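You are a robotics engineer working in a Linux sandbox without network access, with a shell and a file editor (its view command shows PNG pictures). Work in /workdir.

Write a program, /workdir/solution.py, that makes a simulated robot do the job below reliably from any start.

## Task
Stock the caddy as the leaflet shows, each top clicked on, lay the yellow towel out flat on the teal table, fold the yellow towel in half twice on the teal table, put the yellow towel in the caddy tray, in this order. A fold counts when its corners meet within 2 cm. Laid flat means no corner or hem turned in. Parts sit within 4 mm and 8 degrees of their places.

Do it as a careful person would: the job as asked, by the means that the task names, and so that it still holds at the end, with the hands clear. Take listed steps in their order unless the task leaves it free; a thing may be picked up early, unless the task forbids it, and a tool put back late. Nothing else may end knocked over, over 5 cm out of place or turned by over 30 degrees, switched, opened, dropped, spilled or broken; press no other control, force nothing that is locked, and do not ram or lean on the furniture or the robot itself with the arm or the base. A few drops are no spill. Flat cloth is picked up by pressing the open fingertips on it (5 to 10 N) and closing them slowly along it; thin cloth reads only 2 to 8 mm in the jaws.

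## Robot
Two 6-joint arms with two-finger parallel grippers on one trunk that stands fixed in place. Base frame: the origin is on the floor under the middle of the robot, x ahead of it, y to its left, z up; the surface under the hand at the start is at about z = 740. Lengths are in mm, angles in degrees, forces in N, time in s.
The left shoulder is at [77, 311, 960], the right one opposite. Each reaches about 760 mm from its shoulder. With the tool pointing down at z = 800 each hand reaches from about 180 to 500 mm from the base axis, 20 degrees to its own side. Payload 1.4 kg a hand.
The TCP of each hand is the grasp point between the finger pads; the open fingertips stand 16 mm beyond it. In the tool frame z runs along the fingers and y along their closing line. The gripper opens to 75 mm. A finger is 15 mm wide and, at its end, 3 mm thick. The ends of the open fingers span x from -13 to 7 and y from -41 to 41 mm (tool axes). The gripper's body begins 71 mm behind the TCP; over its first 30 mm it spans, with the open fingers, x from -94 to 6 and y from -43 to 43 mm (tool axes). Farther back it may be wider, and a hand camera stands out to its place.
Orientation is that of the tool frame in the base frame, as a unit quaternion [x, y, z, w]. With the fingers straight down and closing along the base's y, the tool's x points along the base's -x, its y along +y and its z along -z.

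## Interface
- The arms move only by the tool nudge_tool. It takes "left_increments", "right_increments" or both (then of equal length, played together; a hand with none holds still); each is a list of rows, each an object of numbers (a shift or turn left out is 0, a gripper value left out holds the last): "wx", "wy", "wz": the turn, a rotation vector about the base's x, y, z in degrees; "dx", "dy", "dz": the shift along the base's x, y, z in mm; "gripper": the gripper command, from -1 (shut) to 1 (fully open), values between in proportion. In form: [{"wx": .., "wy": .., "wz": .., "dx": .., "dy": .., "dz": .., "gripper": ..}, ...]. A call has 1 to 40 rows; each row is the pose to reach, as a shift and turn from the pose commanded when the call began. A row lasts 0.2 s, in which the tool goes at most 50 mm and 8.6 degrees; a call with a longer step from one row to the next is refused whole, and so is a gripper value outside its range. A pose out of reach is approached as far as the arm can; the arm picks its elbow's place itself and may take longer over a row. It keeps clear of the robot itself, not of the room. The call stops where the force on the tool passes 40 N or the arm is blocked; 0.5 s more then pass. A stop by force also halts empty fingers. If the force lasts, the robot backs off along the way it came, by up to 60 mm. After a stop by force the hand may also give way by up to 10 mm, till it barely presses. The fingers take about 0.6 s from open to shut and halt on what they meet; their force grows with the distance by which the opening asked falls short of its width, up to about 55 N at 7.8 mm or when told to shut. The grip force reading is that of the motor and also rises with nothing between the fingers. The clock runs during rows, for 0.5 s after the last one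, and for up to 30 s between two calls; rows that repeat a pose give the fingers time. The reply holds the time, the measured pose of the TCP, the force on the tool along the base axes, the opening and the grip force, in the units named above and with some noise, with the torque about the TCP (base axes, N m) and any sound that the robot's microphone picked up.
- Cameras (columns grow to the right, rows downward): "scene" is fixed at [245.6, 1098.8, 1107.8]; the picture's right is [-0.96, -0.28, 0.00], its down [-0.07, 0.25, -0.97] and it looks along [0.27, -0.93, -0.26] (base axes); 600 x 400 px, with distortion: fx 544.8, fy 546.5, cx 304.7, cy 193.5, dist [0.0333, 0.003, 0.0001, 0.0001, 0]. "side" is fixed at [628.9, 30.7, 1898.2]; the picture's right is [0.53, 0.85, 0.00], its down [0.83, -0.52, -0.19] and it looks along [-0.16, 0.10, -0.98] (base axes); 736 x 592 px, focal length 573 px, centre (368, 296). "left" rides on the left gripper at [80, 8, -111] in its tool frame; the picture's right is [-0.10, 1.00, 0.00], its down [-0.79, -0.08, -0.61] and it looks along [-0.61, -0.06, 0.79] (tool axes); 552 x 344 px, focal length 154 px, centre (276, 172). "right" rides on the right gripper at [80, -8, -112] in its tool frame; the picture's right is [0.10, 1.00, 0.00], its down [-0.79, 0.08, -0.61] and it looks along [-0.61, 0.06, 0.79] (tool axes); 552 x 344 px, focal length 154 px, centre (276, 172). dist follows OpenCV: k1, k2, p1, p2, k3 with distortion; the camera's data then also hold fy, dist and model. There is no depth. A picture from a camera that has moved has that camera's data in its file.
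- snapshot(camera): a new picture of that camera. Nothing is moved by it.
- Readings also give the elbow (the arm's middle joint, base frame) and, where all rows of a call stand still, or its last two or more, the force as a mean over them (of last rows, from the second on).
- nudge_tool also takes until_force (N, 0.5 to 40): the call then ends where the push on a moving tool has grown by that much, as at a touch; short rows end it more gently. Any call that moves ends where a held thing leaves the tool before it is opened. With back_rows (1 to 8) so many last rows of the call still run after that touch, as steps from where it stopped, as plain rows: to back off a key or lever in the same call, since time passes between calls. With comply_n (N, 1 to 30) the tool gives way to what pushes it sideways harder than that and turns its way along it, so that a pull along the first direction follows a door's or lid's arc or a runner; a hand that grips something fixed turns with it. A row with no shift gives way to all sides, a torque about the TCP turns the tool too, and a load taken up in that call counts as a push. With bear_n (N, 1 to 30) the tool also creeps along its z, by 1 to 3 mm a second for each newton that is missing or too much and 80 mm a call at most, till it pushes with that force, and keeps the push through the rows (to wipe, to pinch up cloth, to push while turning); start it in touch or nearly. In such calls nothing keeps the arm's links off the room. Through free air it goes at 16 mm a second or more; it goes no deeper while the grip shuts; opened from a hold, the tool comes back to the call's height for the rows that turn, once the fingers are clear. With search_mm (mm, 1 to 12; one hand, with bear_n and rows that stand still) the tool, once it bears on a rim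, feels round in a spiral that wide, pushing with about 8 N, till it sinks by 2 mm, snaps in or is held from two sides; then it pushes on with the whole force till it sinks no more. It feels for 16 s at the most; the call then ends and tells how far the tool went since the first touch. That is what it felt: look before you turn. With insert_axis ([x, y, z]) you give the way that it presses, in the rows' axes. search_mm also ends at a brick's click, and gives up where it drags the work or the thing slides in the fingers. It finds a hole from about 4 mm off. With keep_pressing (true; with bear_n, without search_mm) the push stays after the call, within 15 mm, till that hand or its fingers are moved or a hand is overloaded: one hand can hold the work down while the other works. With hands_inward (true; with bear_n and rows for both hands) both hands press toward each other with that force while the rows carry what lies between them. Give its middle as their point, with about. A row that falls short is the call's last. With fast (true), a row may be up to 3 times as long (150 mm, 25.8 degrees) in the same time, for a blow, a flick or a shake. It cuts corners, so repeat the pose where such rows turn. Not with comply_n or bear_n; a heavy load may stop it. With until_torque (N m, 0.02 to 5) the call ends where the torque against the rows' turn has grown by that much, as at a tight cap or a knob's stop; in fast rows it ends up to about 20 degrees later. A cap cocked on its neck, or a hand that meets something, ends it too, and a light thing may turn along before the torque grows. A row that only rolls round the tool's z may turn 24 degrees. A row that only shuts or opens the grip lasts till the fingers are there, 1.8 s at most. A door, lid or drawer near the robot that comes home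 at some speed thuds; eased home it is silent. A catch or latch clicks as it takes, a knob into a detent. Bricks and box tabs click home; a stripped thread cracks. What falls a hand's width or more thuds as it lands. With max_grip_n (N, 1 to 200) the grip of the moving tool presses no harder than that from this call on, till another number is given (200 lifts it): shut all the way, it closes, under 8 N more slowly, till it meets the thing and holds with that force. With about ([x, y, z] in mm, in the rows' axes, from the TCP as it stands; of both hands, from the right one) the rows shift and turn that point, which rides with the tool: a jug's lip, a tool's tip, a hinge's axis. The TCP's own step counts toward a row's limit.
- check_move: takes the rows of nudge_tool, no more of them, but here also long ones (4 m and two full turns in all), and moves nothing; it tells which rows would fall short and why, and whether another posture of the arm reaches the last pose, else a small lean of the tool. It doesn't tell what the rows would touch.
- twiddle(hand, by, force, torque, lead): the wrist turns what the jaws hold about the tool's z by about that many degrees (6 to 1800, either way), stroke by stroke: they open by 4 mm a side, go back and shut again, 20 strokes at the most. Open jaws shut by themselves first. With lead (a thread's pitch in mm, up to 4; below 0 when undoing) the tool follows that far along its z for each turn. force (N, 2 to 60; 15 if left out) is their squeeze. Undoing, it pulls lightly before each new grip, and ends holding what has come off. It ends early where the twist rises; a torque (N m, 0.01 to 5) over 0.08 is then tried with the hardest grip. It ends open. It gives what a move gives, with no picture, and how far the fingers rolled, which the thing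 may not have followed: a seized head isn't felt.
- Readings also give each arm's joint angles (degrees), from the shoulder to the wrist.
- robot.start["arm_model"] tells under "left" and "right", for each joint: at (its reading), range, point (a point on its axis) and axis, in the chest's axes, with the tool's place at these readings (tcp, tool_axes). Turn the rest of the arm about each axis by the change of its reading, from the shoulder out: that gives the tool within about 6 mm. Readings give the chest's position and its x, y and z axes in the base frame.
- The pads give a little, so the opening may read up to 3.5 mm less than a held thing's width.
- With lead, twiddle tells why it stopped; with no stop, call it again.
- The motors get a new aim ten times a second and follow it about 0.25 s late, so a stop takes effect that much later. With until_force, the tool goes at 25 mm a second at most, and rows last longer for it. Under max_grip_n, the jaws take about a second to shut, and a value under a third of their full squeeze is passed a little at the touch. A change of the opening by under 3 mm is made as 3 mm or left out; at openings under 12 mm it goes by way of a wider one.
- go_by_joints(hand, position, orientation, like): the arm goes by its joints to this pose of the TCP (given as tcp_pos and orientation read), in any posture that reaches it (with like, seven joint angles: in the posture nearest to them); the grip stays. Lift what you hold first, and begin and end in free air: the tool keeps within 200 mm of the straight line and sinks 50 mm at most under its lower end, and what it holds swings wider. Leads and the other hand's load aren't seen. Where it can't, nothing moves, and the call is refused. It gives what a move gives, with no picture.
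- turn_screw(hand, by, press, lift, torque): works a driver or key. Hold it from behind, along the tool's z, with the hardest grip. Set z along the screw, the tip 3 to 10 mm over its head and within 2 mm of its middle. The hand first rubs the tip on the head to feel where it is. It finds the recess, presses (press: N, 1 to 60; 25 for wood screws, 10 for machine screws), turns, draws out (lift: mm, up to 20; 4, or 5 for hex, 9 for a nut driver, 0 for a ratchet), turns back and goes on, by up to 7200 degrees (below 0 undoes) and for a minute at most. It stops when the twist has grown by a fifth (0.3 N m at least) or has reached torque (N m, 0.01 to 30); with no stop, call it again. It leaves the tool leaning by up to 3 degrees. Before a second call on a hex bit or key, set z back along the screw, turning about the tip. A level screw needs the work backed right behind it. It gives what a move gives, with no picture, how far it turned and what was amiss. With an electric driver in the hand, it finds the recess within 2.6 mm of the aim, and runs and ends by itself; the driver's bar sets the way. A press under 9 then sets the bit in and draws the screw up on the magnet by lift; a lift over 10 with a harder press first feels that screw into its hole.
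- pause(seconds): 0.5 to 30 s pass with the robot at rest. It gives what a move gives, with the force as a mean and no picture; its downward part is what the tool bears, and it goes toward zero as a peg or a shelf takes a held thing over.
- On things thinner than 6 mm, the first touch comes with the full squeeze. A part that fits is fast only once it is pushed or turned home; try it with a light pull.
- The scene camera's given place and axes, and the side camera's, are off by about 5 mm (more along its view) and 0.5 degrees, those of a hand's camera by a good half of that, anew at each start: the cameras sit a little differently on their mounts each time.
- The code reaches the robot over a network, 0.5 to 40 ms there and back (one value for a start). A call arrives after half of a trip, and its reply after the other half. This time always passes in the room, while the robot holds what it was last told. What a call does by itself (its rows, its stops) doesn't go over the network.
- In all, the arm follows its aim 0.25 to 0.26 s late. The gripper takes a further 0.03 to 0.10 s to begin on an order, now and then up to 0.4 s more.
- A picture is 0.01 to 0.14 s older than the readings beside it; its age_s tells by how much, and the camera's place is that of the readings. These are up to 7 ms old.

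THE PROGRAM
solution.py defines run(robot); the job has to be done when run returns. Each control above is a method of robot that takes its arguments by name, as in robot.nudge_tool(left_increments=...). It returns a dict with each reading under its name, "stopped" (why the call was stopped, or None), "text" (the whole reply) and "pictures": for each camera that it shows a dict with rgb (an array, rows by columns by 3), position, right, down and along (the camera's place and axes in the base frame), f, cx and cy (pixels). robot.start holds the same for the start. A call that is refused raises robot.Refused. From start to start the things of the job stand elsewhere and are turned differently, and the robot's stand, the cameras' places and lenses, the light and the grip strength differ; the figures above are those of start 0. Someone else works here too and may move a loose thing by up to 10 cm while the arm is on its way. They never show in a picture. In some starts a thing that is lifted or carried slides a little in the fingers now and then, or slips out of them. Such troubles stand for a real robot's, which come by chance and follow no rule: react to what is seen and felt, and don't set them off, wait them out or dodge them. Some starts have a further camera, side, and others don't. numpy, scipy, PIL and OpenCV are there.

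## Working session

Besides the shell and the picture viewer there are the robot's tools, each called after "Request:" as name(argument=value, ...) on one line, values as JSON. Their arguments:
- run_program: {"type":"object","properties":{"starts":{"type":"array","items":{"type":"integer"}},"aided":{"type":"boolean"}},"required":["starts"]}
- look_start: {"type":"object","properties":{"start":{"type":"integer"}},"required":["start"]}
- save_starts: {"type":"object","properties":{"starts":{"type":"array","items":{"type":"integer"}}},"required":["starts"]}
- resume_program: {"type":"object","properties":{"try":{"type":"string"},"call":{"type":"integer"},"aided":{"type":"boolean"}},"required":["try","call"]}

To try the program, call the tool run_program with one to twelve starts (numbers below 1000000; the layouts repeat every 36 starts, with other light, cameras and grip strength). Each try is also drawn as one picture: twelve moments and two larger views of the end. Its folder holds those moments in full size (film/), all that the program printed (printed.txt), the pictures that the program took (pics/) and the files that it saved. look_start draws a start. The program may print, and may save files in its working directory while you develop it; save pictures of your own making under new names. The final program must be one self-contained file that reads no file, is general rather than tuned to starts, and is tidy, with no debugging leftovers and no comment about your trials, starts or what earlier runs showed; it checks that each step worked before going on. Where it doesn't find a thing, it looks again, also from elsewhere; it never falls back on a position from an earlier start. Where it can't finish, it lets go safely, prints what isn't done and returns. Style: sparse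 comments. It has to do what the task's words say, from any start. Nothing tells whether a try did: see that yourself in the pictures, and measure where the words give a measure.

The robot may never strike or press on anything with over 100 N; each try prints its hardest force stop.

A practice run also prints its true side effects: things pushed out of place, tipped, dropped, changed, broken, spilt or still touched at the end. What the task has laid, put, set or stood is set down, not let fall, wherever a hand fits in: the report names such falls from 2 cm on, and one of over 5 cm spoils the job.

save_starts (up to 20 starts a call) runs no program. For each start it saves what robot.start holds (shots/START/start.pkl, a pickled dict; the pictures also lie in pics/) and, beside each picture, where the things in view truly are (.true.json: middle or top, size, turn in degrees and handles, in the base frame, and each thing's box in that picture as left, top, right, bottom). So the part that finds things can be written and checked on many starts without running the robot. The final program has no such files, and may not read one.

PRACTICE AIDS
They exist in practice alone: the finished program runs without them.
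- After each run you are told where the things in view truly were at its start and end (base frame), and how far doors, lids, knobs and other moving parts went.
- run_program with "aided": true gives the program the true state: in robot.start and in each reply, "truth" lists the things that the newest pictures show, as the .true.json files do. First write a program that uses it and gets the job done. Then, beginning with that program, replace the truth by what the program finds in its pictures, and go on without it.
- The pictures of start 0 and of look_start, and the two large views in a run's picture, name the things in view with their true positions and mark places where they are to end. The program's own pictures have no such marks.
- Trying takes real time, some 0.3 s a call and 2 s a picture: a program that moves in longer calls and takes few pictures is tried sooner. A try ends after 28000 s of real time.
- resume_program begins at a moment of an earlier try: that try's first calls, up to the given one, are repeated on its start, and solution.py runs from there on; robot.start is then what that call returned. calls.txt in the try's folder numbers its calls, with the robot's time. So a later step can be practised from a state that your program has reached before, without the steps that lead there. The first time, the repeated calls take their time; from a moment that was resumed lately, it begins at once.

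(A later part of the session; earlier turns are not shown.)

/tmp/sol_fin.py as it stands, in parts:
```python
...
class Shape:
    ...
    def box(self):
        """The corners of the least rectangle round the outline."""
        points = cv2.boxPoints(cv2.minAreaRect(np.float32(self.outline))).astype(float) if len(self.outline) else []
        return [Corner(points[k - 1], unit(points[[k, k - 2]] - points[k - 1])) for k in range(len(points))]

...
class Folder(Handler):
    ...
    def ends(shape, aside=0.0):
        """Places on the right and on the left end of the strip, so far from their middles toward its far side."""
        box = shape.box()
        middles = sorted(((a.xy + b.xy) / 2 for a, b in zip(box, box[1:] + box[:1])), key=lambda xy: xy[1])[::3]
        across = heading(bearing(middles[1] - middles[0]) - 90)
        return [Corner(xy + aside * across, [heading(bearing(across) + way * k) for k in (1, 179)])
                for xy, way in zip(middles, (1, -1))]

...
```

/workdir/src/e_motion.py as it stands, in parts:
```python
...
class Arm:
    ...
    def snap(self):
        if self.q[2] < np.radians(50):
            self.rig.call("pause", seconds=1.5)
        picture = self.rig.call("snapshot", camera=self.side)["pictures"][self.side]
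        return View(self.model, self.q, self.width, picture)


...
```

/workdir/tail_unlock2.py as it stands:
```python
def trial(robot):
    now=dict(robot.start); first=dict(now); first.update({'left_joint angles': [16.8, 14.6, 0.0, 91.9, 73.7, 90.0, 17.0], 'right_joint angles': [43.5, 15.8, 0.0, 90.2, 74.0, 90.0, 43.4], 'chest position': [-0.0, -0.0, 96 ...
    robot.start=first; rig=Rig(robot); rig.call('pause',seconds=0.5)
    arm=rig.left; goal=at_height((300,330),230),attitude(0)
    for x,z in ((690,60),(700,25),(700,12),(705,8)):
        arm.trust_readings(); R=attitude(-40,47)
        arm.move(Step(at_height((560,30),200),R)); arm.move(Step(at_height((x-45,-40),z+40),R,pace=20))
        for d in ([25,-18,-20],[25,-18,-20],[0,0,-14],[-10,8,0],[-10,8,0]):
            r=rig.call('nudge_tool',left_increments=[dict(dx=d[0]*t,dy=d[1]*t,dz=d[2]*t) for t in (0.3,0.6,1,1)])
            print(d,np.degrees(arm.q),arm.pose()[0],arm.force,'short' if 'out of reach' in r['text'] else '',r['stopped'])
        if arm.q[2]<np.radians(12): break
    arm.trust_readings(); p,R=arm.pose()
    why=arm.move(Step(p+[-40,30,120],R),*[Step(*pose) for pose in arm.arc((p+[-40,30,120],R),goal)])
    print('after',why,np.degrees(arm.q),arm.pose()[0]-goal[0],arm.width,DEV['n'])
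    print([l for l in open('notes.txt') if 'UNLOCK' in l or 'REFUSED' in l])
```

Request:
run_program(starts=[457,459,470,471,472,473,474,475,476,477,478,479])

```text
start 457: the program ran to its end; ended at 870 s after 458 calls; force stops 1, the hardest at 43 N; side effects: none; picture: runs/047_start457/film.png
truly, at the start (base frame, mm): wax tin middle [487.0, 62.0, 760.0], turned 1.0 degrees; wax applicator middle [258.0, 103.0, 759.0], turned 14.0 degrees; polish bottle middle [566.0, 43.0, 789.0], turned 145.0 degrees; wax tin lid middle [353.0, 106.0, 746.0], turned -101.0 degrees; polish cap middle [489.0, -81.0, 750.0], turned 1.0 degrees; applicator grip middle [385.0, 37.0, 754.0], turned 163.0 degrees; yellow towel middle [410.0, -303.0, 760.0], its own corners [[412.0, -305.0, 743.0], [325.0, -437.0, 750.0], [526.0, -318.0, 745.0], [471.0, -161.0, 743.0]], 33% lying open; teal table top [541.0, 0.0, 740.0], turned -90.0 degrees; caddy tray top [370.0, 340.0, 748.0], turned -90.0 degrees; waxing caddy middle [370.0, 305.0, 755.0], turned -90.0 degrees; leaflet middle [695.0, 309.0, 873.0], turned -89.0 degrees
truly, at the end (base frame, mm): wax tin middle [487.0, 62.0, 760.0], turned 1.0 degrees; wax applicator middle [371.0, 192.0, 767.0], turned 78.0 degrees; polish bottle middle [443.0, 192.0, 797.0], turned 155.0 degrees; wax tin lid middle [353.0, 106.0, 746.0], turned -101.0 degrees; polish cap middle [443.0, 192.0, 842.0], turned 25.0 degrees; applicator grip middle [259.0, 66.0, 754.0], turned -97.0 degrees; yellow towel middle [410.0, -303.0, 760.0], its own corners [[412.0, -305.0, 743.0], [325.0, -437.0, 750.0], [526.0, -318.0, 745.0], [471.0, -161.0, 743.0]], 33% lying open; teal table top [541.0, 0.0, 740.0], turned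 -90.0 degrees; caddy tray top [371.0, 340.0, 748.0], turned -90.0 degrees; waxing caddy middle [371.0, 305.0, 755.0], turned -90.0 degrees
Not done: stock the caddy; lay the towel flat, fold it twice and put it in the tray (the grip is not in its place).

start 459: the program ran to its end; ended at 1662 s after 1365 calls; force stops 0; side effects: none; picture: runs/047_start459/film.png
truly, at the start (base frame, mm): wax tin middle [556.0, 148.0, 760.0], turned -15.0 degrees; wax applicator middle [419.0, -24.0, 759.0], turned -153.0 degrees; polish bottle middle [722.0, 80.0, 789.0], turned -124.0 degrees; wax tin lid middle [589.0, 34.0, 746.0], turned -99.0 degrees; polish cap middle [365.0, 111.0, 750.0], turned 121.0 degrees; applicator grip middle [450.0, 59.0, 754.0], turned -23.0 degrees; yellow towel middle [555.0, -204.0, 761.0], its own corners [[564.0, -210.0, 743.0], [430.0, -293.0, 753.0], [583.0, -288.0, 780.0], [653.0, -107.0, 743.0]], 31% lying open; teal table top [641.0, 50.0, 740.0], turned -90.0 degrees; caddy tray top [470.0, 390.0, 748.0], turned -90.0 degrees; waxing caddy middle [470.0, 355.0, 755.0], turned -90.0 degrees
truly, at the end (base frame, mm): wax tin middle [556.0, 148.0, 760.0], turned -15.0 degrees; wax applicator middle [419.0, -24.0, 759.0], turned -153.0 degrees; polish bottle middle [432.0, 217.0, 783.0], turned -79.0 degrees; wax tin lid middle [589.0, 34.0, 746.0], turned -99.0 degrees; polish cap middle [405.0, 125.0, 750.0], turned 120.0 degrees; applicator grip middle [450.0, 59.0, 754.0], turned -23.0 degrees; yellow towel middle [555.0, -204.0, 761.0], its own corners [[564.0, -210.0, 743.0], [430.0, -293.0, 753.0], [583.0, -288.0, 780.0], [653.0, -107.0, 743.0]], 31% lying open; teal table top [641.0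, 50.0, 740.0], turned -90.0 degrees; caddy tray top [470.0, 390.0, 748.0], turned -90.0 degrees; waxing caddy middle [470.0, 355.0, 755.0], turned -90.0 degrees
Not done: stock the caddy; lay the towel flat, fold it twice and put it in the tray (the cap is not in its place).

start 470: the program ran to its end; ended at 1125 s after 564 calls; force stops 1, the hardest at 40 N; side effects: none; picture: runs/047_start470/film.png
truly, at the start (base frame, mm): wax tin middle [636.0, -157.0, 760.0], turned -37.0 degrees; wax applicator middle [383.0, -191.0, 759.0], turned 64.0 degrees; polish bottle middle [556.0, 4.0, 789.0], turned -73.0 degrees; wax tin lid middle [475.0, -114.0, 746.0], turned 28.0 degrees; polish cap middle [345.0, -83.0, 750.0], turned -77.0 degrees; applicator grip middle [573.0, -86.0, 754.0], turned -3.0 degrees; yellow towel middle [450.0, -425.0, 761.0], its own corners [[450.0, -418.0, 742.0], [383.0, -529.0, 764.0], [519.0, -501.0, 770.0], [494.0, -282.0, 743.0]], 34% lying open; teal table top [541.0, -150.0, 740.0], turned -90.0 degrees; caddy tray top [370.0, 190.0, 748.0], turned -90.0 degrees; waxing caddy middle [370.0, 155.0, 755.0], turned -90.0 degrees
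truly, at the end (base frame, mm): wax tin middle [299.0, 43.0, 768.0], turned 42.0 degrees; wax applicator middle [369.0, 43.0, 767.0], turned 80.0 degrees; polish bottle middle [442.0, 42.0, 797.0], turned -76.0 degrees; wax tin lid middle [299.0, 43.0, 784.0], turned -49.0 degrees; polish cap middle [442.0, 42.0, 842.0], turned -58.0 degrees; applicator grip middle [369.0, 43.0, 790.0], turned 69.0 degrees; yellow towel middle [353.0, 178.0, 767.0], its own corners [[290.0, 260.0, 751.0], [284.0, 256.0, 774.0], [288.0, 268.0, 768.0], [299.0, 274.0, 758.0]], 21% lying open; teal table top [541.0, -150.0, 740.0], turned -90.0 degrees; caddy tray top [370.0, 190.0, 748.0], turned -90.0 degrees; waxing caddy middle [370.0, 155.0, 755.0], turned -90.0 degrees

start 471: the program ran to its end; ended at 524 s after 318 calls; force stops 1, the hardest at 40 N; side effects: none; picture: runs/047_start471/film.png
truly, at the start (base frame, mm): wax tin middle [300.0, 143.0, 760.0], turned 19.0 degrees; wax applicator middle [495.0, 80.0, 759.0], turned -177.0 degrees; polish bottle middle [265.0, 5.0, 789.0], turned -171.0 degrees; wax tin lid middle [420.0, 86.0, 746.0], turned -86.0 degrees; polish cap middle [367.0, 1.0, 750.0], turned 164.0 degrees; applicator grip middle [199.0, 134.0, 754.0], turned 93.0 degrees; yellow towel middle [334.0, -258.0, 761.0], its own corners [[336.0, -256.0, 742.0], [286.0, -398.0, 743.0], [429.0, -332.0, 753.0], [367.0, -108.0, 743.0]], 35% lying open; teal table top [491.0, 50.0, 740.0], turned -90.0 degrees; caddy tray top [320.0, 390.0, 748.0], turned -90.0 degrees; waxing caddy middle [320.0, 355.0, 755.0], turned -90.0 degrees; leaflet middle [637.0, 372.0, 873.0], turned -93.0 degrees
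truly, at the end (base frame, mm): wax tin middle [248.0, 242.0, 768.0], turned -24.0 degrees; wax applicator middle [321.0, 243.0, 767.0], turned -164.0 degrees; polish bottle middle [391.0, 242.0, 797.0], turned -125.0 degrees; wax tin lid middle [248.0, 242.0, 784.0], turned -43.0 degrees; polish cap middle [391.0, 242.0, 842.0], turned -160.0 degrees; applicator grip middle [321.0, 243.0, 790.0], turned 44.0 degrees; yellow towel middle [302.0, 385.0, 765.0], its own corners [[239.0, 475.0, 753.0], [238.0, 479.0, 761.0], [233.0, 465.0, 774.0], [240.0, 464.0, 751.0]], 23% lying open; teal table top [491.0, 50.0, 740.0], turned -90.0 degrees; caddy tray top [320.0, 390.0, 748.0], turned -90.0 degrees; waxing caddy middle [320.0, 355.0, 755.0], turned -90.0 degrees; leaflet middle [637.0, 372.0, 873.0], turned -93.0 degrees

start 472: the program ran to its end; ended at 1079 s after 518 calls; force stops 0; side effects: none; picture: runs/047_start472/film.png
truly, at the start (base frame, mm): wax tin middle [393.0, -69.0, 760.0], turned 145.0 degrees; wax applicator middle [433.0, 62.0, 759.0], turned 13.0 degrees; polish bottle middle [515.0, 85.0, 789.0], turned -35.0 degrees; wax tin lid middle [542.0, -6.0, 746.0], turned -95.0 degrees; polish cap middle [662.0, -65.0, 750.0], turned 154.0 degrees; applicator grip middle [641.0, 38.0, 754.0], turned -167.0 degrees; yellow towel middle [506.0, -260.0, 758.0], its own corners [[504.0, -253.0, 743.0], [470.0, -412.0, 743.0], [637.0, -327.0, 743.0], [534.0, -105.0, 743.0]], 39% lying open; teal table top [641.0, 0.0, 740.0], turned -90.0 degrees; caddy tray top [470.0, 340.0, 748.0], turned -90.0 degrees; waxing caddy middle [470.0, 305.0, 755.0], turned -90.0 degrees
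truly, at the end (base frame, mm): wax tin middle [398.0, 193.0, 768.0], turned 146.0 degrees; wax applicator middle [470.0, 193.0, 767.0], turned 46.0 degrees; polish bottle middle [542.0, 192.0, 797.0], turned -23.0 degrees; wax tin lid middle [398.0, 193.0, 784.0], turned -125.0 degrees; polish cap middle [542.0, 192.0, 842.0], turned 123.0 degrees; applicator grip middle [470.0, 193.0, 790.0], turned -159.0 degrees; yellow towel middle [456.0, 332.0, 765.0], its own corners [[389.0, 413.0, 751.0], [391.0, 415.0, 758.0], [390.0, 427.0, 757.0], [393.0, 418.0, 768.0]], 23% lying open; teal table top [641.0, 0.0, 740.0], turned -90.0 degrees; caddy tray top [470.0, 340.0, 748.0], turned -90.0 degrees; waxing caddy middle [470.0, 305.0, 755.0], turned -90.0 degrees

start 473: the program ran to its end; ended at 472 s after 273 calls; force stops 0; side effects: none; picture: runs/047_start473/film.png
truly, at the start (base frame, mm): wax tin middle [319.0, 152.0, 760.0], turned 83.0 degrees; wax applicator middle [598.0, 13.0, 759.0], turned 107.0 degrees; polish bottle middle [521.0, 123.0, 789.0], turned 114.0 degrees; wax tin lid middle [391.0, 65.0, 746.0], turned 131.0 degrees; polish cap middle [359.0, -47.0, 750.0], turned 43.0 degrees; applicator grip middle [391.0, 166.0, 754.0], turned 180.0 degrees; yellow towel middle [450.0, -236.0, 762.0], its own corners [[446.0, -222.0, 743.0], [428.0, -378.0, 743.0], [548.0, -271.0, 767.0], [436.0, -70.0, 743.0]], 32% lying open; teal table top [541.0, 50.0, 740.0], turned -90.0 degrees; caddy tray top [370.0, 390.0, 748.0], turned -90.0 degrees; waxing caddy middle [370.0, 355.0, 755.0], turned -90.0 degrees; leaflet middle [611.0, 411.0, 873.0], turned -95.0 degrees
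truly, at the end (base frame, mm): wax tin middle [298.0, 243.0, 768.0], turned 70.0 degrees; wax applicator middle [370.0, 243.0, 767.0], turned 125.0 degrees; polish bottle middle [441.0, 242.0, 797.0], turned 127.0 degrees; wax tin lid middle [298.0, 243.0, 784.0], turned 154.0 degrees; polish cap middle [441.0, 242.0, 842.0], turned 84.0 degrees; applicator grip middle [370.0, 243.0, 790.0], turned -154.0 degrees; yellow towel middle [352.0, 381.0, 765.0], its own corners [[297.0, 478.0, 762.0], [295.0, 471.0, 772.0], [298.0, 467.0, 751.0], [292.0, 479.0, 758.0]], 23% lying open; teal table top [541.0, 50.0, 740.0], turned -90.0 degrees; caddy tray top [370.0, 390.0, 748.0], turned -90.0 degrees; waxing caddy middle [370.0, 355.0, 755.0], turned -90.0 degrees; leaflet middle [611.0, 411.0, 873.0], turned -95.0 degrees

start 474: the program ran to its end; ended at 452 s after 266 calls; force stops 0; side effects: none; picture: runs/047_start474/film.png
truly, at the start (base frame, mm): wax tin middle [408.0, 51.0, 760.0], turned 51.0 degrees; wax applicator middle [492.0, -54.0, 759.0], turned -90.0 degrees; polish bottle middle [561.0, 113.0, 789.0], turned 72.0 degrees; wax tin lid middle [344.0, -53.0, 746.0], turned -87.0 degrees; polish cap middle [250.0, -9.0, 750.0], turned 172.0 degrees; applicator grip middle [265.0, -84.0, 754.0], turned -42.0 degrees; yellow towel middle [368.0, -283.0, 760.0], its own corners [[370.0, -282.0, 743.0], [299.0, -427.0, 746.0], [451.0, -365.0, 743.0], [419.0, -139.0, 743.0]], 36% lying open; teal table top [541.0, -50.0, 740.0], turned -90.0 degrees; caddy tray top [370.0, 290.0, 748.0], turned -90.0 degrees; waxing caddy middle [370.0, 255.0, 755.0], turned -90.0 degrees
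truly, at the end (base frame, mm): wax tin middle [298.0, 143.0, 768.0], turned 38.0 degrees; wax applicator middle [371.0, 143.0, 767.0], turned -78.0 degrees; polish bottle middle [442.0, 141.0, 797.0], turned 71.0 degrees; wax tin lid middle [298.0, 143.0, 784.0], turned -69.0 degrees; polish cap middle [442.0, 141.0, 842.0], turned -153.0 degrees; applicator grip middle [371.0, 143.0, 790.0], turned -7.0 degrees; yellow towel middle [357.0, 285.0, 763.0], its own corners [[283.0, 365.0, 770.0], [295.0, 379.0, 755.0], [285.0, 370.0, 755.0], [289.0, 364.0, 751.0]], 24% lying open; teal table top [541.0, -50.0, 740.0], turned -90.0 degrees; caddy tray top [370.0, 290.0, 748.0], turned -90.0 degrees; waxing caddy middle [370.0, 255.0, 755.0], turned -90.0 degrees

start 475: the program ran to its end; ended at 441 s after 262 calls; force stops 0; side effects: none; picture: runs/047_start475/film.png
truly, at the start (base frame, mm): wax tin middle [394.0, 32.0, 760.0], turned -52.0 degrees; wax applicator middle [280.0, 151.0, 759.0], turned -40.0 degrees; polish bottle middle [549.0, 256.0, 789.0], turned -49.0 degrees; wax tin lid middle [450.0, 152.0, 746.0], turned -160.0 degrees; polish cap middle [611.0, 76.0, 750.0], turned -17.0 degrees; applicator grip middle [264.0, -33.0, 754.0], turned -142.0 degrees; yellow towel middle [475.0, -224.0, 761.0], its own corners [[482.0, -221.0, 743.0], [380.0, -344.0, 743.0], [544.0, -301.0, 782.0], [561.0, -112.0, 743.0]], 33% lying open; teal table top [541.0, 50.0, 740.0], turned -90.0 degrees; caddy tray top [370.0, 390.0, 748.0], turned -90.0 degrees; waxing caddy middle [370.0, 355.0, 755.0], turned -90.0 degrees
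truly, at the end (base frame, mm): wax tin middle [298.0, 243.0, 768.0], turned -57.0 degrees; wax applicator middle [370.0, 242.0, 767.0], turned -1.0 degrees; polish bottle middle [442.0, 242.0, 797.0], turned -53.0 degrees; wax tin lid middle [298.0, 243.0, 784.0], turned -137.0 degrees; polish cap middle [442.0, 242.0, 842.0], turned -4.0 degrees; applicator grip middle [370.0, 242.0, 790.0], turned -93.0 degrees; yellow towel middle [353.0, 384.0, 763.0], its own corners [[283.0, 466.0, 769.0], [289.0, 476.0, 757.0], [287.0, 474.0, 751.0], [288.0, 463.0, 751.0]], 24% lying open; teal table top [541.0, 50.0, 740.0], turned -90.0 degrees; caddy tray top [370.0, 390.0, 748.0], turned -90.0 degrees; waxing caddy middle [370.0, 355.0, 755.0], turned -90.0 degrees

start 476: the program ran to its end; ended at 522 s after 312 calls; force stops 0; side effects: none; picture: runs/047_start476/film.png
truly, at the start (base frame, mm): wax tin middle [455.0, 94.0, 760.0], turned 22.0 degrees; wax applicator middle [610.0, -48.0, 759.0], turned 108.0 degrees; polish bottle middle [539.0, -50.0, 789.0], turned -11.0 degrees; wax tin lid middle [643.0, 107.0, 746.0], turned 119.0 degrees; polish cap middle [296.0, 126.0, 750.0], turned -32.0 degrees; applicator grip middle [380.0, 73.0, 754.0], turned 77.0 degrees; yellow towel middle [407.0, -285.0, 760.0], its own corners [[408.0, -284.0, 743.0], [322.0, -419.0, 743.0], [527.0, -295.0, 746.0], [468.0, -142.0, 743.0]], 37% lying open; teal table top [591.0, 0.0, 740.0], turned -90.0 degrees; caddy tray top [420.0, 340.0, 748.0], turned -90.0 degrees; waxing caddy middle [420.0, 305.0, 755.0], turned -90.0 degrees
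truly, at the end (base frame, mm): wax tin middle [348.0, 193.0, 768.0], turned 0.0 degrees; wax applicator middle [420.0, 191.0, 767.0], turned 175.0 degrees; polish bottle middle [492.0, 192.0, 797.0], turned 41.0 degrees; wax tin lid middle [348.0, 193.0, 784.0], turned 118.0 degrees; polish cap middle [492.0, 192.0, 842.0], turned 35.0 degrees; applicator grip middle [420.0, 191.0, 790.0], turned 96.0 degrees; yellow towel middle [403.0, 328.0, 766.0], its own corners [[351.0, 425.0, 760.0], [356.0, 426.0, 769.0], [348.0, 417.0, 751.0], [357.0, 429.0, 754.0]], 22% lying open; teal table top [591.0, 0.0, 740.0], turned -90.0 degrees; caddy tray top [420.0, 340.0, 748.0], turned -90.0 degrees; waxing caddy middle [420.0, 305.0, 755.0], turned -90.0 degrees

start 477: the program ran to its end; ended at 494 s after 297 calls; force stops 0; side effects: none; picture: runs/047_start477/film.png
truly, at the start (base frame, mm): wax tin middle [401.0, 40.0, 760.0], turned 67.0 degrees; wax applicator middle [279.0, -28.0, 759.0], turned -112.0 degrees; polish bottle middle [552.0, -118.0, 789.0], turned 166.0 degrees; wax tin lid middle [545.0, 92.0, 746.0], turned 37.0 degrees; polish cap middle [470.0, 45.0, 750.0], turned 34.0 degrees; applicator grip middle [453.0, -30.0, 754.0], turned -165.0 degrees; yellow towel middle [455.0, -324.0, 760.0], its own corners [[453.0, -326.0, 743.0], [416.0, -478.0, 743.0], [571.0, -379.0, 752.0], [475.0, -164.0, 743.0]], 40% lying open; teal table top [541.0, -50.0, 740.0], turned -90.0 degrees; caddy tray top [370.0, 290.0, 748.0], turned -90.0 degrees; waxing caddy middle [370.0, 255.0, 755.0], turned -90.0 degrees; leaflet middle [697.0, 401.0, 873.0], turned -76.0 degrees
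truly, at the end (base frame, mm): wax tin middle [298.0, 143.0, 768.0], turned 55.0 degrees; wax applicator middle [371.0, 142.0, 767.0], turned -82.0 degrees; polish bottle middle [442.0, 143.0, 797.0], turned -88.0 degrees; wax tin lid middle [298.0, 143.0, 784.0], turned 26.0 degrees; polish cap middle [442.0, 143.0, 842.0], turned 43.0 degrees; applicator grip middle [371.0, 142.0, 790.0], turned -137.0 degrees; yellow towel middle [361.0, 285.0, 764.0], its own corners [[292.0, 370.0, 769.0], [291.0, 371.0, 763.0], [302.0, 373.0, 752.0], [287.0, 363.0, 752.0]], 23% lying open; teal table top [541.0, -50.0, 740.0], turned -90.0 degrees; caddy tray top [370.0, 290.0, 748.0], turned -90.0 degrees; waxing caddy middle [370.0, 255.0, 755.0], turned -90.0 degrees; leaflet middle [697.0, 401.0, 873.0], turned -76.0 degrees

start 478: the program ran to its end; ended at 484 s after 278 calls; force stops 0; side effects: none; picture: runs/047_start478/film.png
truly, at the start (base frame, mm): wax tin middle [585.0, 64.0, 760.0], turned -125.0 degrees; wax applicator middle [301.0, 67.0, 759.0], turned -175.0 degrees; polish bottle middle [492.0, 0.0, 789.0], turned 3.0 degrees; wax tin lid middle [478.0, 84.0, 746.0], turned 150.0 degrees; polish cap middle [597.0, 130.0, 750.0], turned -92.0 degrees; applicator grip middle [301.0, 159.0, 754.0], turned 158.0 degrees; yellow towel middle [469.0, -229.0, 761.0], its own corners [[468.0, -217.0, 743.0], [388.0, -346.0, 744.0], [532.0, -311.0, 770.0], [536.0, -61.0, 743.0]], 33% lying open; teal table top [541.0, 50.0, 740.0], turned -90.0 degrees; caddy tray top [370.0, 390.0, 748.0], turned -90.0 degrees; waxing caddy middle [370.0, 355.0, 755.0], turned -90.0 degrees
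truly, at the end (base frame, mm): wax tin middle [298.0, 243.0, 768.0], turned -160.0 degrees; wax applicator middle [370.0, 242.0, 767.0], turned -141.0 degrees; polish bottle middle [442.0, 243.0, 797.0], turned 30.0 degrees; wax tin lid middle [298.0, 243.0, 784.0], turned 164.0 degrees; polish cap middle [442.0, 243.0, 842.0], turned -40.0 degrees; applicator grip middle [370.0, 242.0, 790.0], turned -165.0 degrees; yellow towel middle [358.0, 378.0, 765.0], its own corners [[295.0, 464.0, 751.0], [297.0, 472.0, 771.0], [299.0, 472.0, 762.0], [309.0, 473.0, 754.0]], 23% lying open; teal table top [541.0, 50.0, 740.0], turned -90.0 degrees; caddy tray top [370.0, 390.0, 748.0], turned -90.0 degrees; waxing caddy middle [370.0, 355.0, 755.0], turned -90.0 degrees

start 479: the program ran to its end; ended at 437 s after 259 calls; force stops 0; side effects: none; picture: runs/047_start479/film.png
truly, at the start (base frame, mm): wax tin middle [380.0, 36.0, 760.0], turned -68.0 degrees; wax applicator middle [275.0, 54.0, 759.0], turned -156.0 degrees; polish bottle middle [531.0, 128.0, 789.0], turned -84.0 degrees; wax tin lid middle [272.0, -104.0, 746.0], turned 14.0 degrees; polish cap middle [586.0, 31.0, 750.0], turned 174.0 degrees; applicator grip middle [445.0, -50.0, 754.0], turned 1.0 degrees; yellow towel middle [365.0, -273.0, 759.0], its own corners [[356.0, -273.0, 742.0], [321.0, -438.0, 743.0], [492.0, -321.0, 743.0], [410.0, -124.0, 743.0]], 40% lying open; teal table top [541.0, 0.0, 740.0], turned -90.0 degrees; caddy tray top [370.0, 340.0, 748.0], turned -90.0 degrees; waxing caddy middle [370.0, 305.0, 755.0], turned -90.0 degrees
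truly, at the end (base frame, mm): wax tin middle [297.0, 193.0, 768.0], turned -82.0 degrees; wax applicator middle [369.0, 192.0, 767.0], turned -107.0 degrees; polish bottle middle [442.0, 193.0, 797.0], turned -79.0 degrees; wax tin lid middle [297.0, 193.0, 784.0], turned 52.0 degrees; polish cap middle [442.0, 193.0, 842.0], turned -172.0 degrees; applicator grip middle [369.0, 192.0, 790.0], turned 24.0 degrees; yellow towel middle [356.0, 335.0, 764.0], its own corners [[284.0, 412.0, 769.0], [286.0, 426.0, 762.0], [289.0, 419.0, 755.0], [291.0, 416.0, 751.0]], 24% lying open; teal table top [541.0, 0.0, 740.0], turned -90.0 degrees; caddy tray top [370.0, 340.0, 748.0], turned -90.0 degrees; waxing caddy middle [370.0, 305.0, 755.0], turned -90.0 degrees; leaflet middle [675.0, 423.0, 873.0], turned -92.0 degrees
```

```bash
cd /workdir; cp -r src src_v047; python3 - <<'E'
import numpy as np,itertools,glob,os,cv2
C={470:[[290,260],[284,256],[288,268],[299,274]],471:[[239,475],[238,479],[233,465],[240,464]],472:[[389,413],[391,415],[390,427],[393,418]],473:[[297,478],[295,471],[298,467],[292,479]],474:[[283,365],[295,379],[285,370],[289,364]],475:[[283,466],[289,476],[287,474],[288,463]],476:[[351,425],[356,426],[348,417],[357,429]],477:[[292,370],[291,371],[302,373],[287,363]],478:[[295,464],[297,472],[299,472],[309,473]],479:[[284,412],[286,426],[289,419],[291,416]]}
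print({k:round(max(np.hypot(*np.subtract(a,b)) for a,b in itertools.combinations(v,2)),1) for k,v in C.items()})
def montage(run,lo,hi,out,n=48,box=(50,250,176,376)):
    fs=sorted(glob.glob('runs/%s/pics/*_left.png'%run),key=lambda f:int(os.path.basename(f).split('_')[0]))
    sel=[f for f in fs if lo<=int(os.path.basename(f).split('_')[0])<=hi][:n]; ims=[]
    for f in sel:
        im=cv2.imread(f)[box[0]:box[1],box[2]:box[3]].copy(); cv2.putText(im,os.path.basename(f).split('_')[0],(2,14),0,0.5,(0,255,255),1); ims.append(im)
    while len(ims)%8: ims.append(ims[0]*0)
    cv2.imwrite(out,np.vstack([np.hstack(ims[i:i+8]) for i in range(0,len(ims),8)]))
montage('047_start459',28,400,'/tmp/m459.png',40)
montage('047_start457',110,900,'/tmp/m457.png',56)
ims=[cv2.resize(cv2.imread('runs/047_start%d/film.png'%k)[600:,:640],(400,250)) for k in C]
cv2.imwrite('/tmp/ends.png',np.vstack([np.hstack(ims[:5]),np.hstack(ims[5:])]))
E
sed -n '20,110p' runs/047_start459/calls.txt | tr '\n' ';' | sed 's/nudge_tool/n/g; s/snapshot/S/g'; echo; echo; sed -n '90,460p' runs/047_start457/calls.txt | awk '{d=$2-p; p=$2; printf "%s%.0f ", ($4=="snapshot"?"S":"n"), d}' | sed 's/S0/S/g'; grep -c go_by_joints runs/047*/calls.txt
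```

```text
{470: np.float64(23.4), 471: np.float64(15.1), 472: np.float64(14.0), 473: np.float64(13.4), 474: np.float64(18.4), 475: np.float64(13.0), 476: np.float64(15.0), 477: np.float64(18.0), 478: np.float64(16.6), 479: np.float64(14.1)}
20 27.7 s S;21 27.7 s S;22 46.8 s n;23 48.8 s pause;24 48.9 s S;25 50.6 s n;26 52.6 s pause;27 52.6 s S;28 53.8 s n;29 54.8 s n;30 56.7 s n;31 58.7 s pause;32 58.7 s S;33 59.9 s n;34 63.1 s n;35 63.1 s S;36 65.7 s n;37 69.8 s n;38 72.4 s n;39 72.4 s S;40 74.2 s n;41 74.2 s S;42 75.8 s n;43 75.9 s S;44 76.9 s n;45 77.9 s n;46 79.9 s n;47 79.9 s S;48 80.9 s n;49 82.8 s n;50 82.9 s S;51 84.3 s n;52 84.3 s S;53 85.4 s n;54 85.4 s S;55 86.5 s n;56 86.5 s S;57 89.2 s n;58 91.1 s n;59 91.1 s S;60 92.2 s n;61 92.2 s S;62 93.2 s n;63 93.2 s S;64 96.1 s n;65 113.4 s n;66 115.0 s n;67 115.0 s S;68 116.5 s n;69 116.5 s S;70 118.0 s n;71 118.0 s S;72 119.5 s n;73 119.5 s S;74 120.6 s n;75 120.6 s S;76 123.1 s n;77 140.2 s n;78 141.7 s n;79 141.8 s S;80 143.2 s n;81 143.2 s S;82 144.8 s n;83 144.8 s S;84 146.7 s n;85 146.8 s S;86 147.9 s n;87 147.9 s S;88 150.6 s n;89 154.8 s n;90 156.2 s n;91 158.2 s pause;92 158.2 s S;93 161.2 s n;94 161.2 s S;95 162.7 s n;96 162.7 s S;97 163.8 s n;98 165.7 s n;99 165.7 s S;100 166.7 s n;101 169.9 s n;102 171.9 s pause;103 171.9 s S;104 173.1 s n;105 173.2 s S;106 174.2 s n;107 174.2 s S;108 176.9 s n;109 178.8 s n;110 180.8 s pause;

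n124 S n1 n1 n2 S n1 n2 S n2 S n1 S n2 n17 n1 n1 n1 n1 n1 n1 n1 n1 n2 n3 S n2 n3 n1 S n2 S n1 S n1 n2 S n1 n2 S n1 S n1 S n2 n17 n1 n1 n1 n1 n1 n1 n2 n3 S n2 n3 n1 S n1 S n2 S n1 n2 S n1 n2 S n1 S n1 S n1 S n1 S n2 n17 n1 S n1 S n1 S n1 S n1 S n2 n17 n1 S n1 S n1 S n1 S n1 S n2 n1 n2 n3 S n2 n3 n1 S n1 S n2 S n1 n1 n2 S n1 n2 S n1 S n1 S n2 n17 n2 S n2 S n1 S n2 n17 n2 S n2 S n1 S n2 n17 n2 n3 S n2 n3 n1 S n1 S n1 n2 S n1 n2 S n1 S n1 S n1 S n2 n17 n2 S n2 S n2 S n1 S n1 S n2 n17 n2 S n2 S n1 S n1 S n2 n17 n2 n3 S n2 n3 n2 S n2 S n1 n1 n2 S n1 n2 S n1 S n1 S n1 S n1 S n2 n17 n2 S n2 S n2 S n2 n17 n2 S n2 S n2 S n1 S n1 S n2 n17 n2 n3 S n2 n3 n1 S n2 S n1 n2 S n1 n2 S n1 S n1 S n1 S n2 n17 n2 S n2 S n2 S n1 S n1 S n2 n17 n2 S n2 S n2 S n2 n17 n2 n3 S n2 n3 n1 S n2 S n1 n2 S n1 n2 S n1 S n1 S n1 S n1 S n2 n17 n2 S n2 S n2 S n1 S n1 S n2 n17 n2 S n2 S n1 S n2 n17 n2 n3 S n2 n3 n1 S n2 S n1 n2 S n1 n2 S n1 S n1 S n2 n17 n2 S n2 S n2 S n1 S n2 n17 n2 S n2 S n2 S n1 S n2 n17 n2 n3 S n2 n4 n5 runs/047_start457/calls.txt:0
runs/047_start459/calls.txt:0
runs/047_start470/calls.txt:0
runs/047_start471/calls.txt:0
runs/047_start472/calls.txt:0
runs/047_start473/calls.txt:0
runs/047_start474/calls.txt:0
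runs/047_start475/calls.txt:0
runs/047_start476/calls.txt:0
runs/047_start477/calls.txt:0
runs/047_start478/calls.txt:0
runs/047_start479/calls.txt:0
```

View /tmp/ends.png

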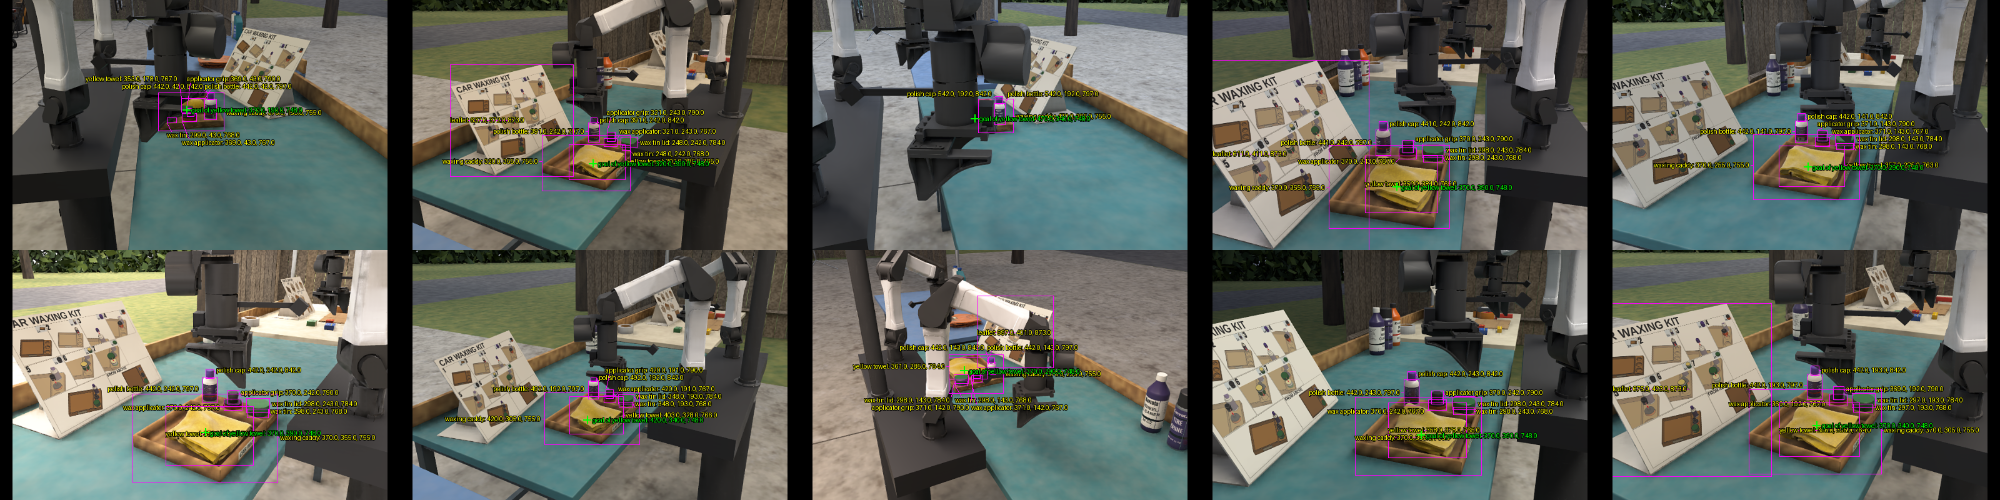

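View /tmp/m459.png

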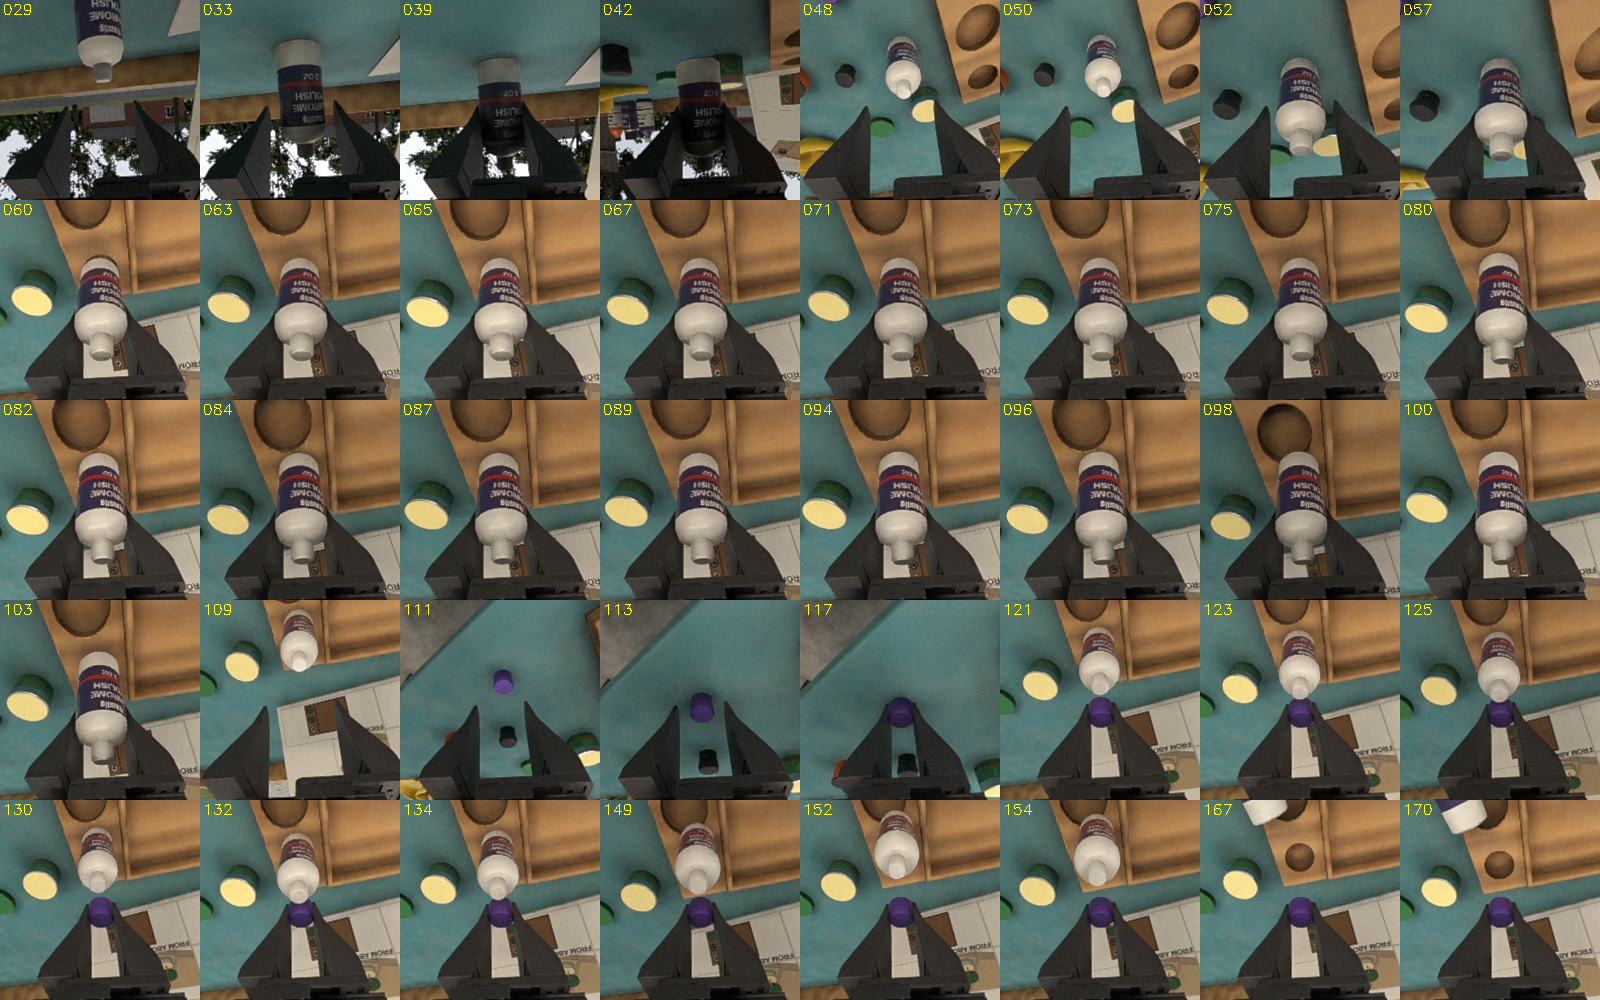

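View /tmp/m457.png

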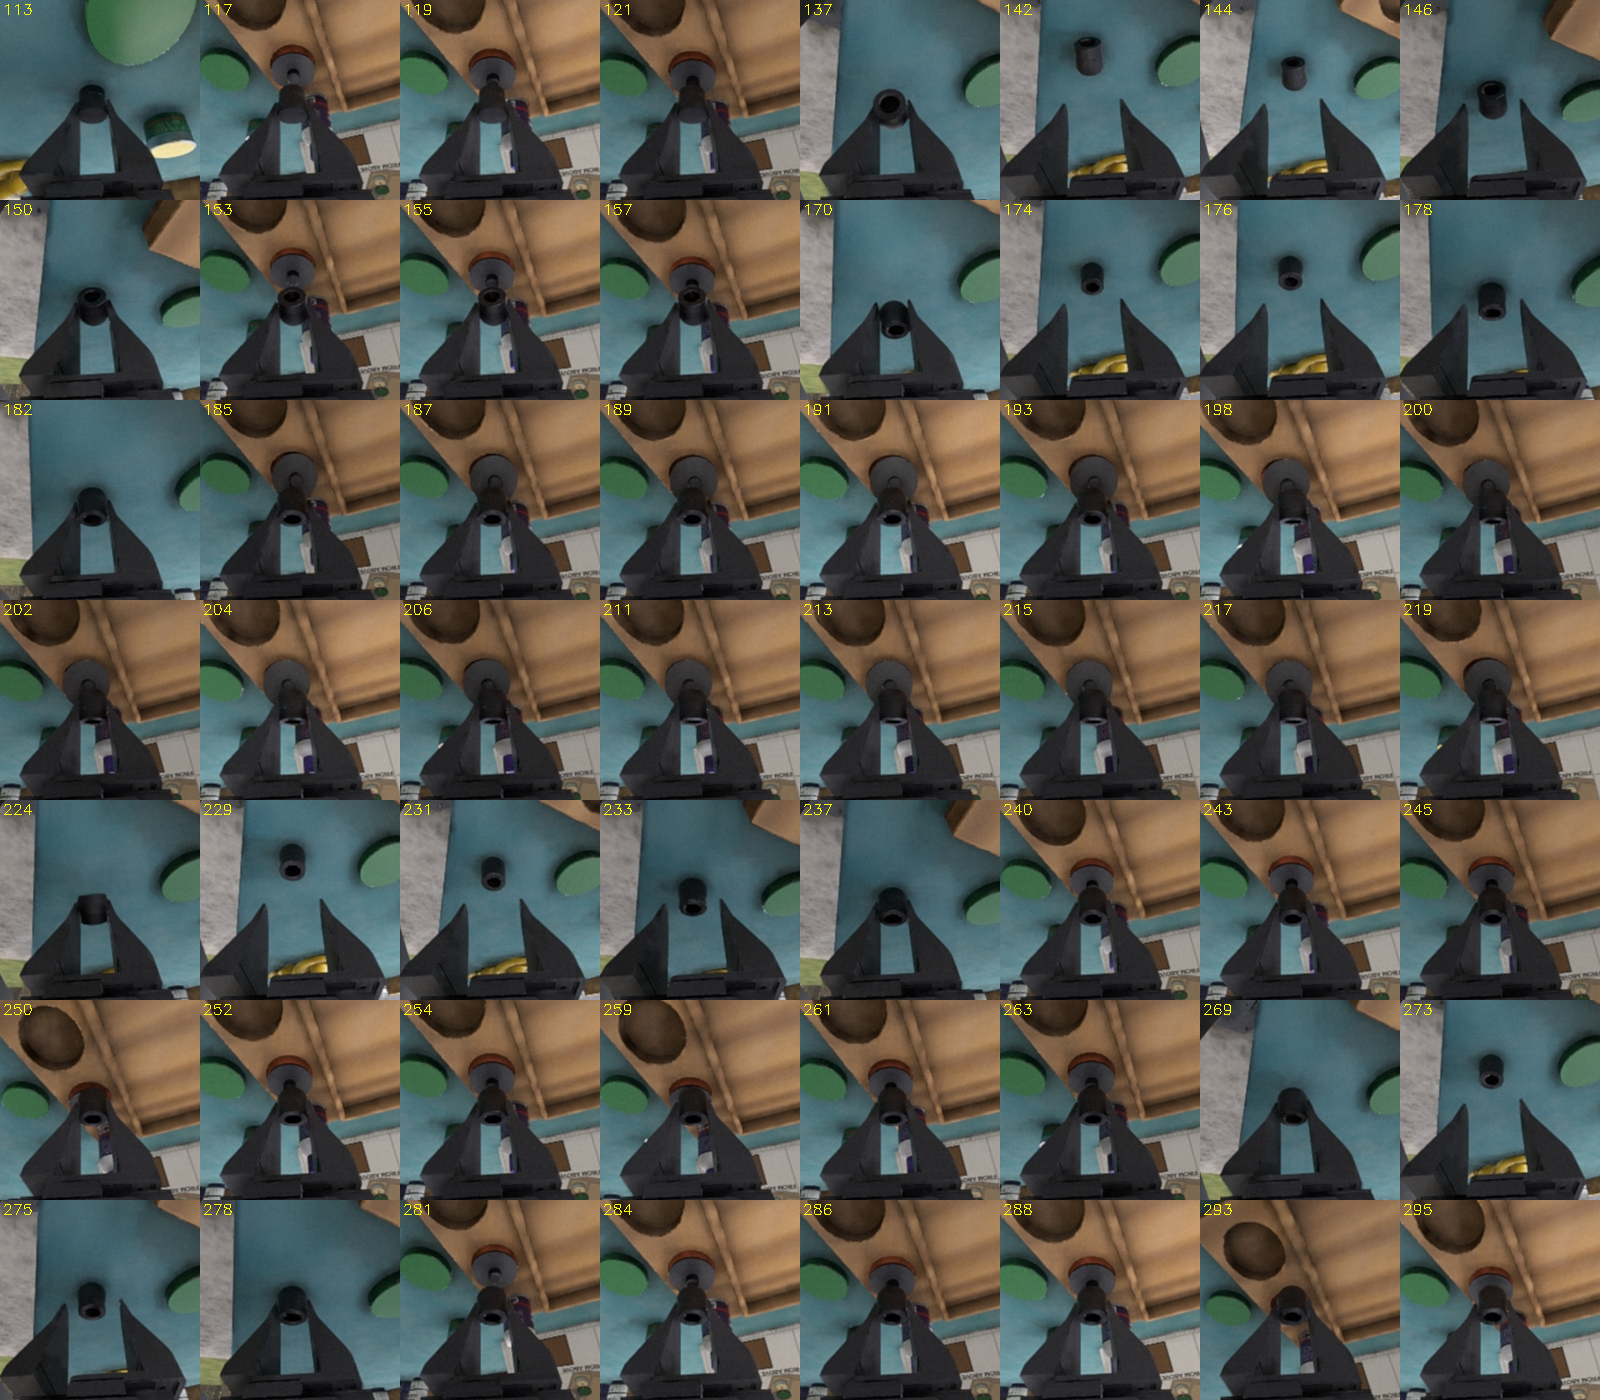

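```bash
cd /workdir; cmp solution.py runs/047_start479/solution.py && echo "solution.py is the tested build"; grep -nE "#dev|note\(|open\(|pickle|truth" solution.py | head; cat runs/047_start47*/printed.txt | wc -c; python3 - <<'E'
import glob,os,cv2,numpy as np
rows=[]
for k in (470,472,477):
    fs=sorted(glob.glob('runs/047_start%d/pics/*_left.png'%k),key=lambda f:int(os.path.basename(f).split('_')[0]))
    ims=[cv2.imread(f) for f in (fs[-5],fs[-2],fs[-1])]
    cv2.putText(ims[0],str(k),(4,24),0,0.8,(0,0,255),2); rows.append(np.hstack(ims))
cv2.imwrite('/tmp/last.png',np.vstack(rows))
E
```

```text
solution.py is the tested build
0
```

View /tmp/last.png

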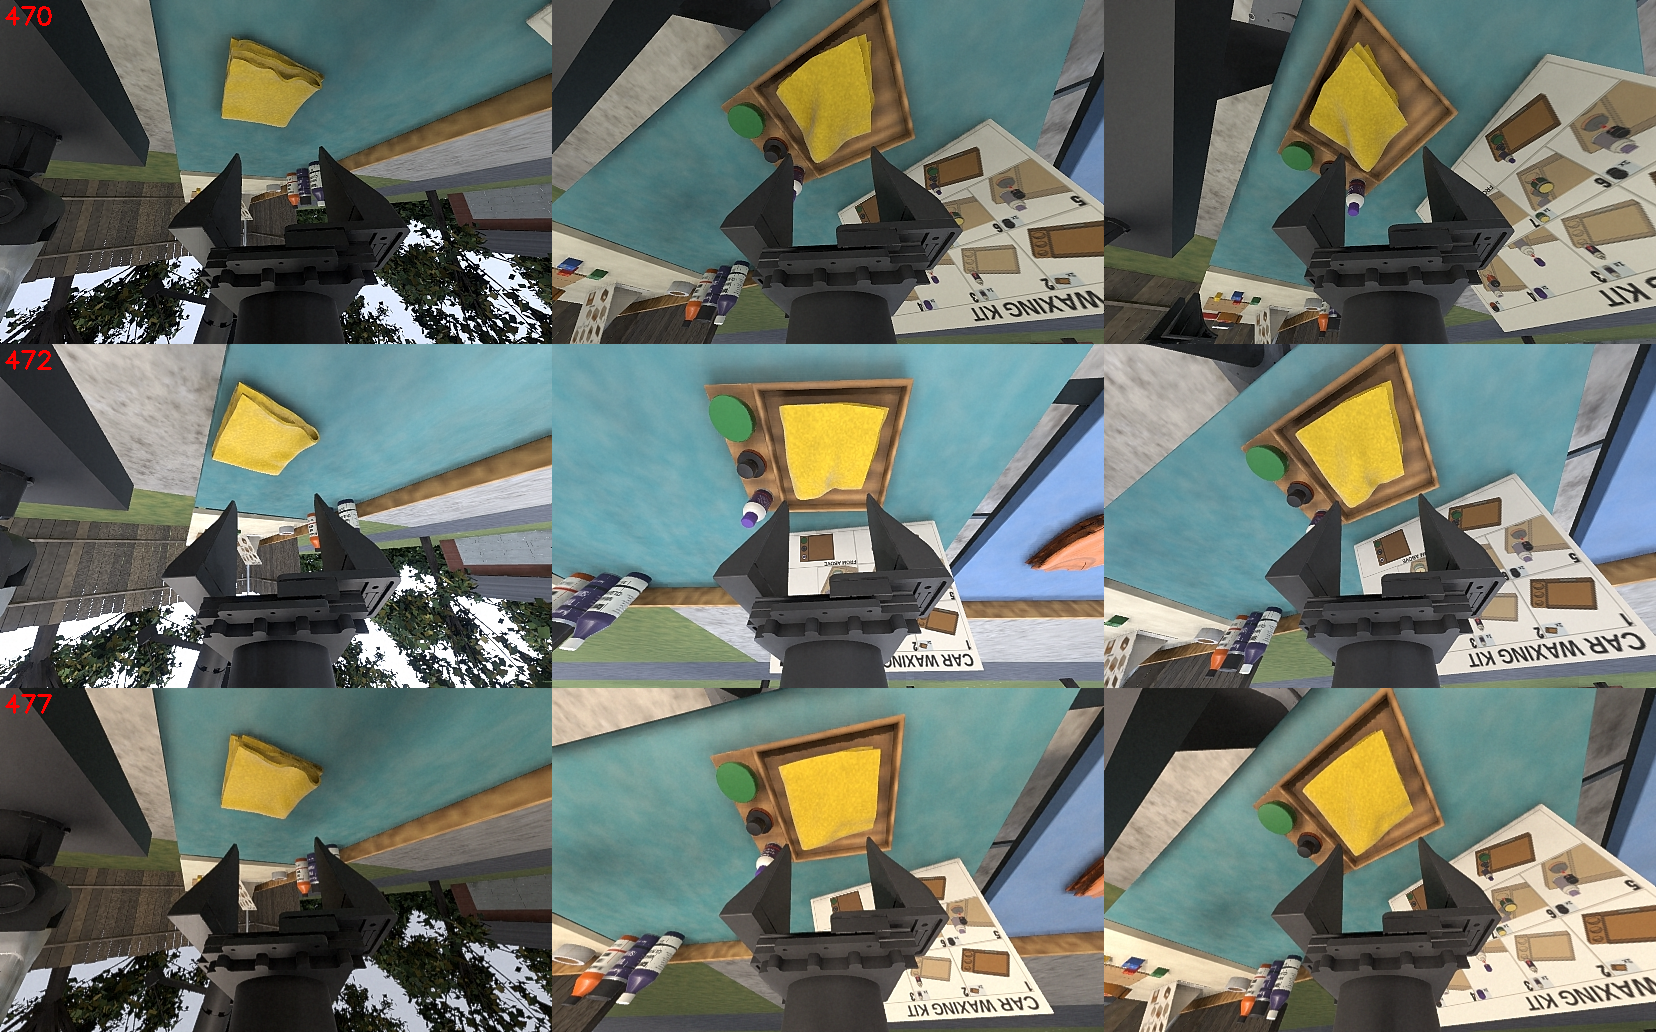

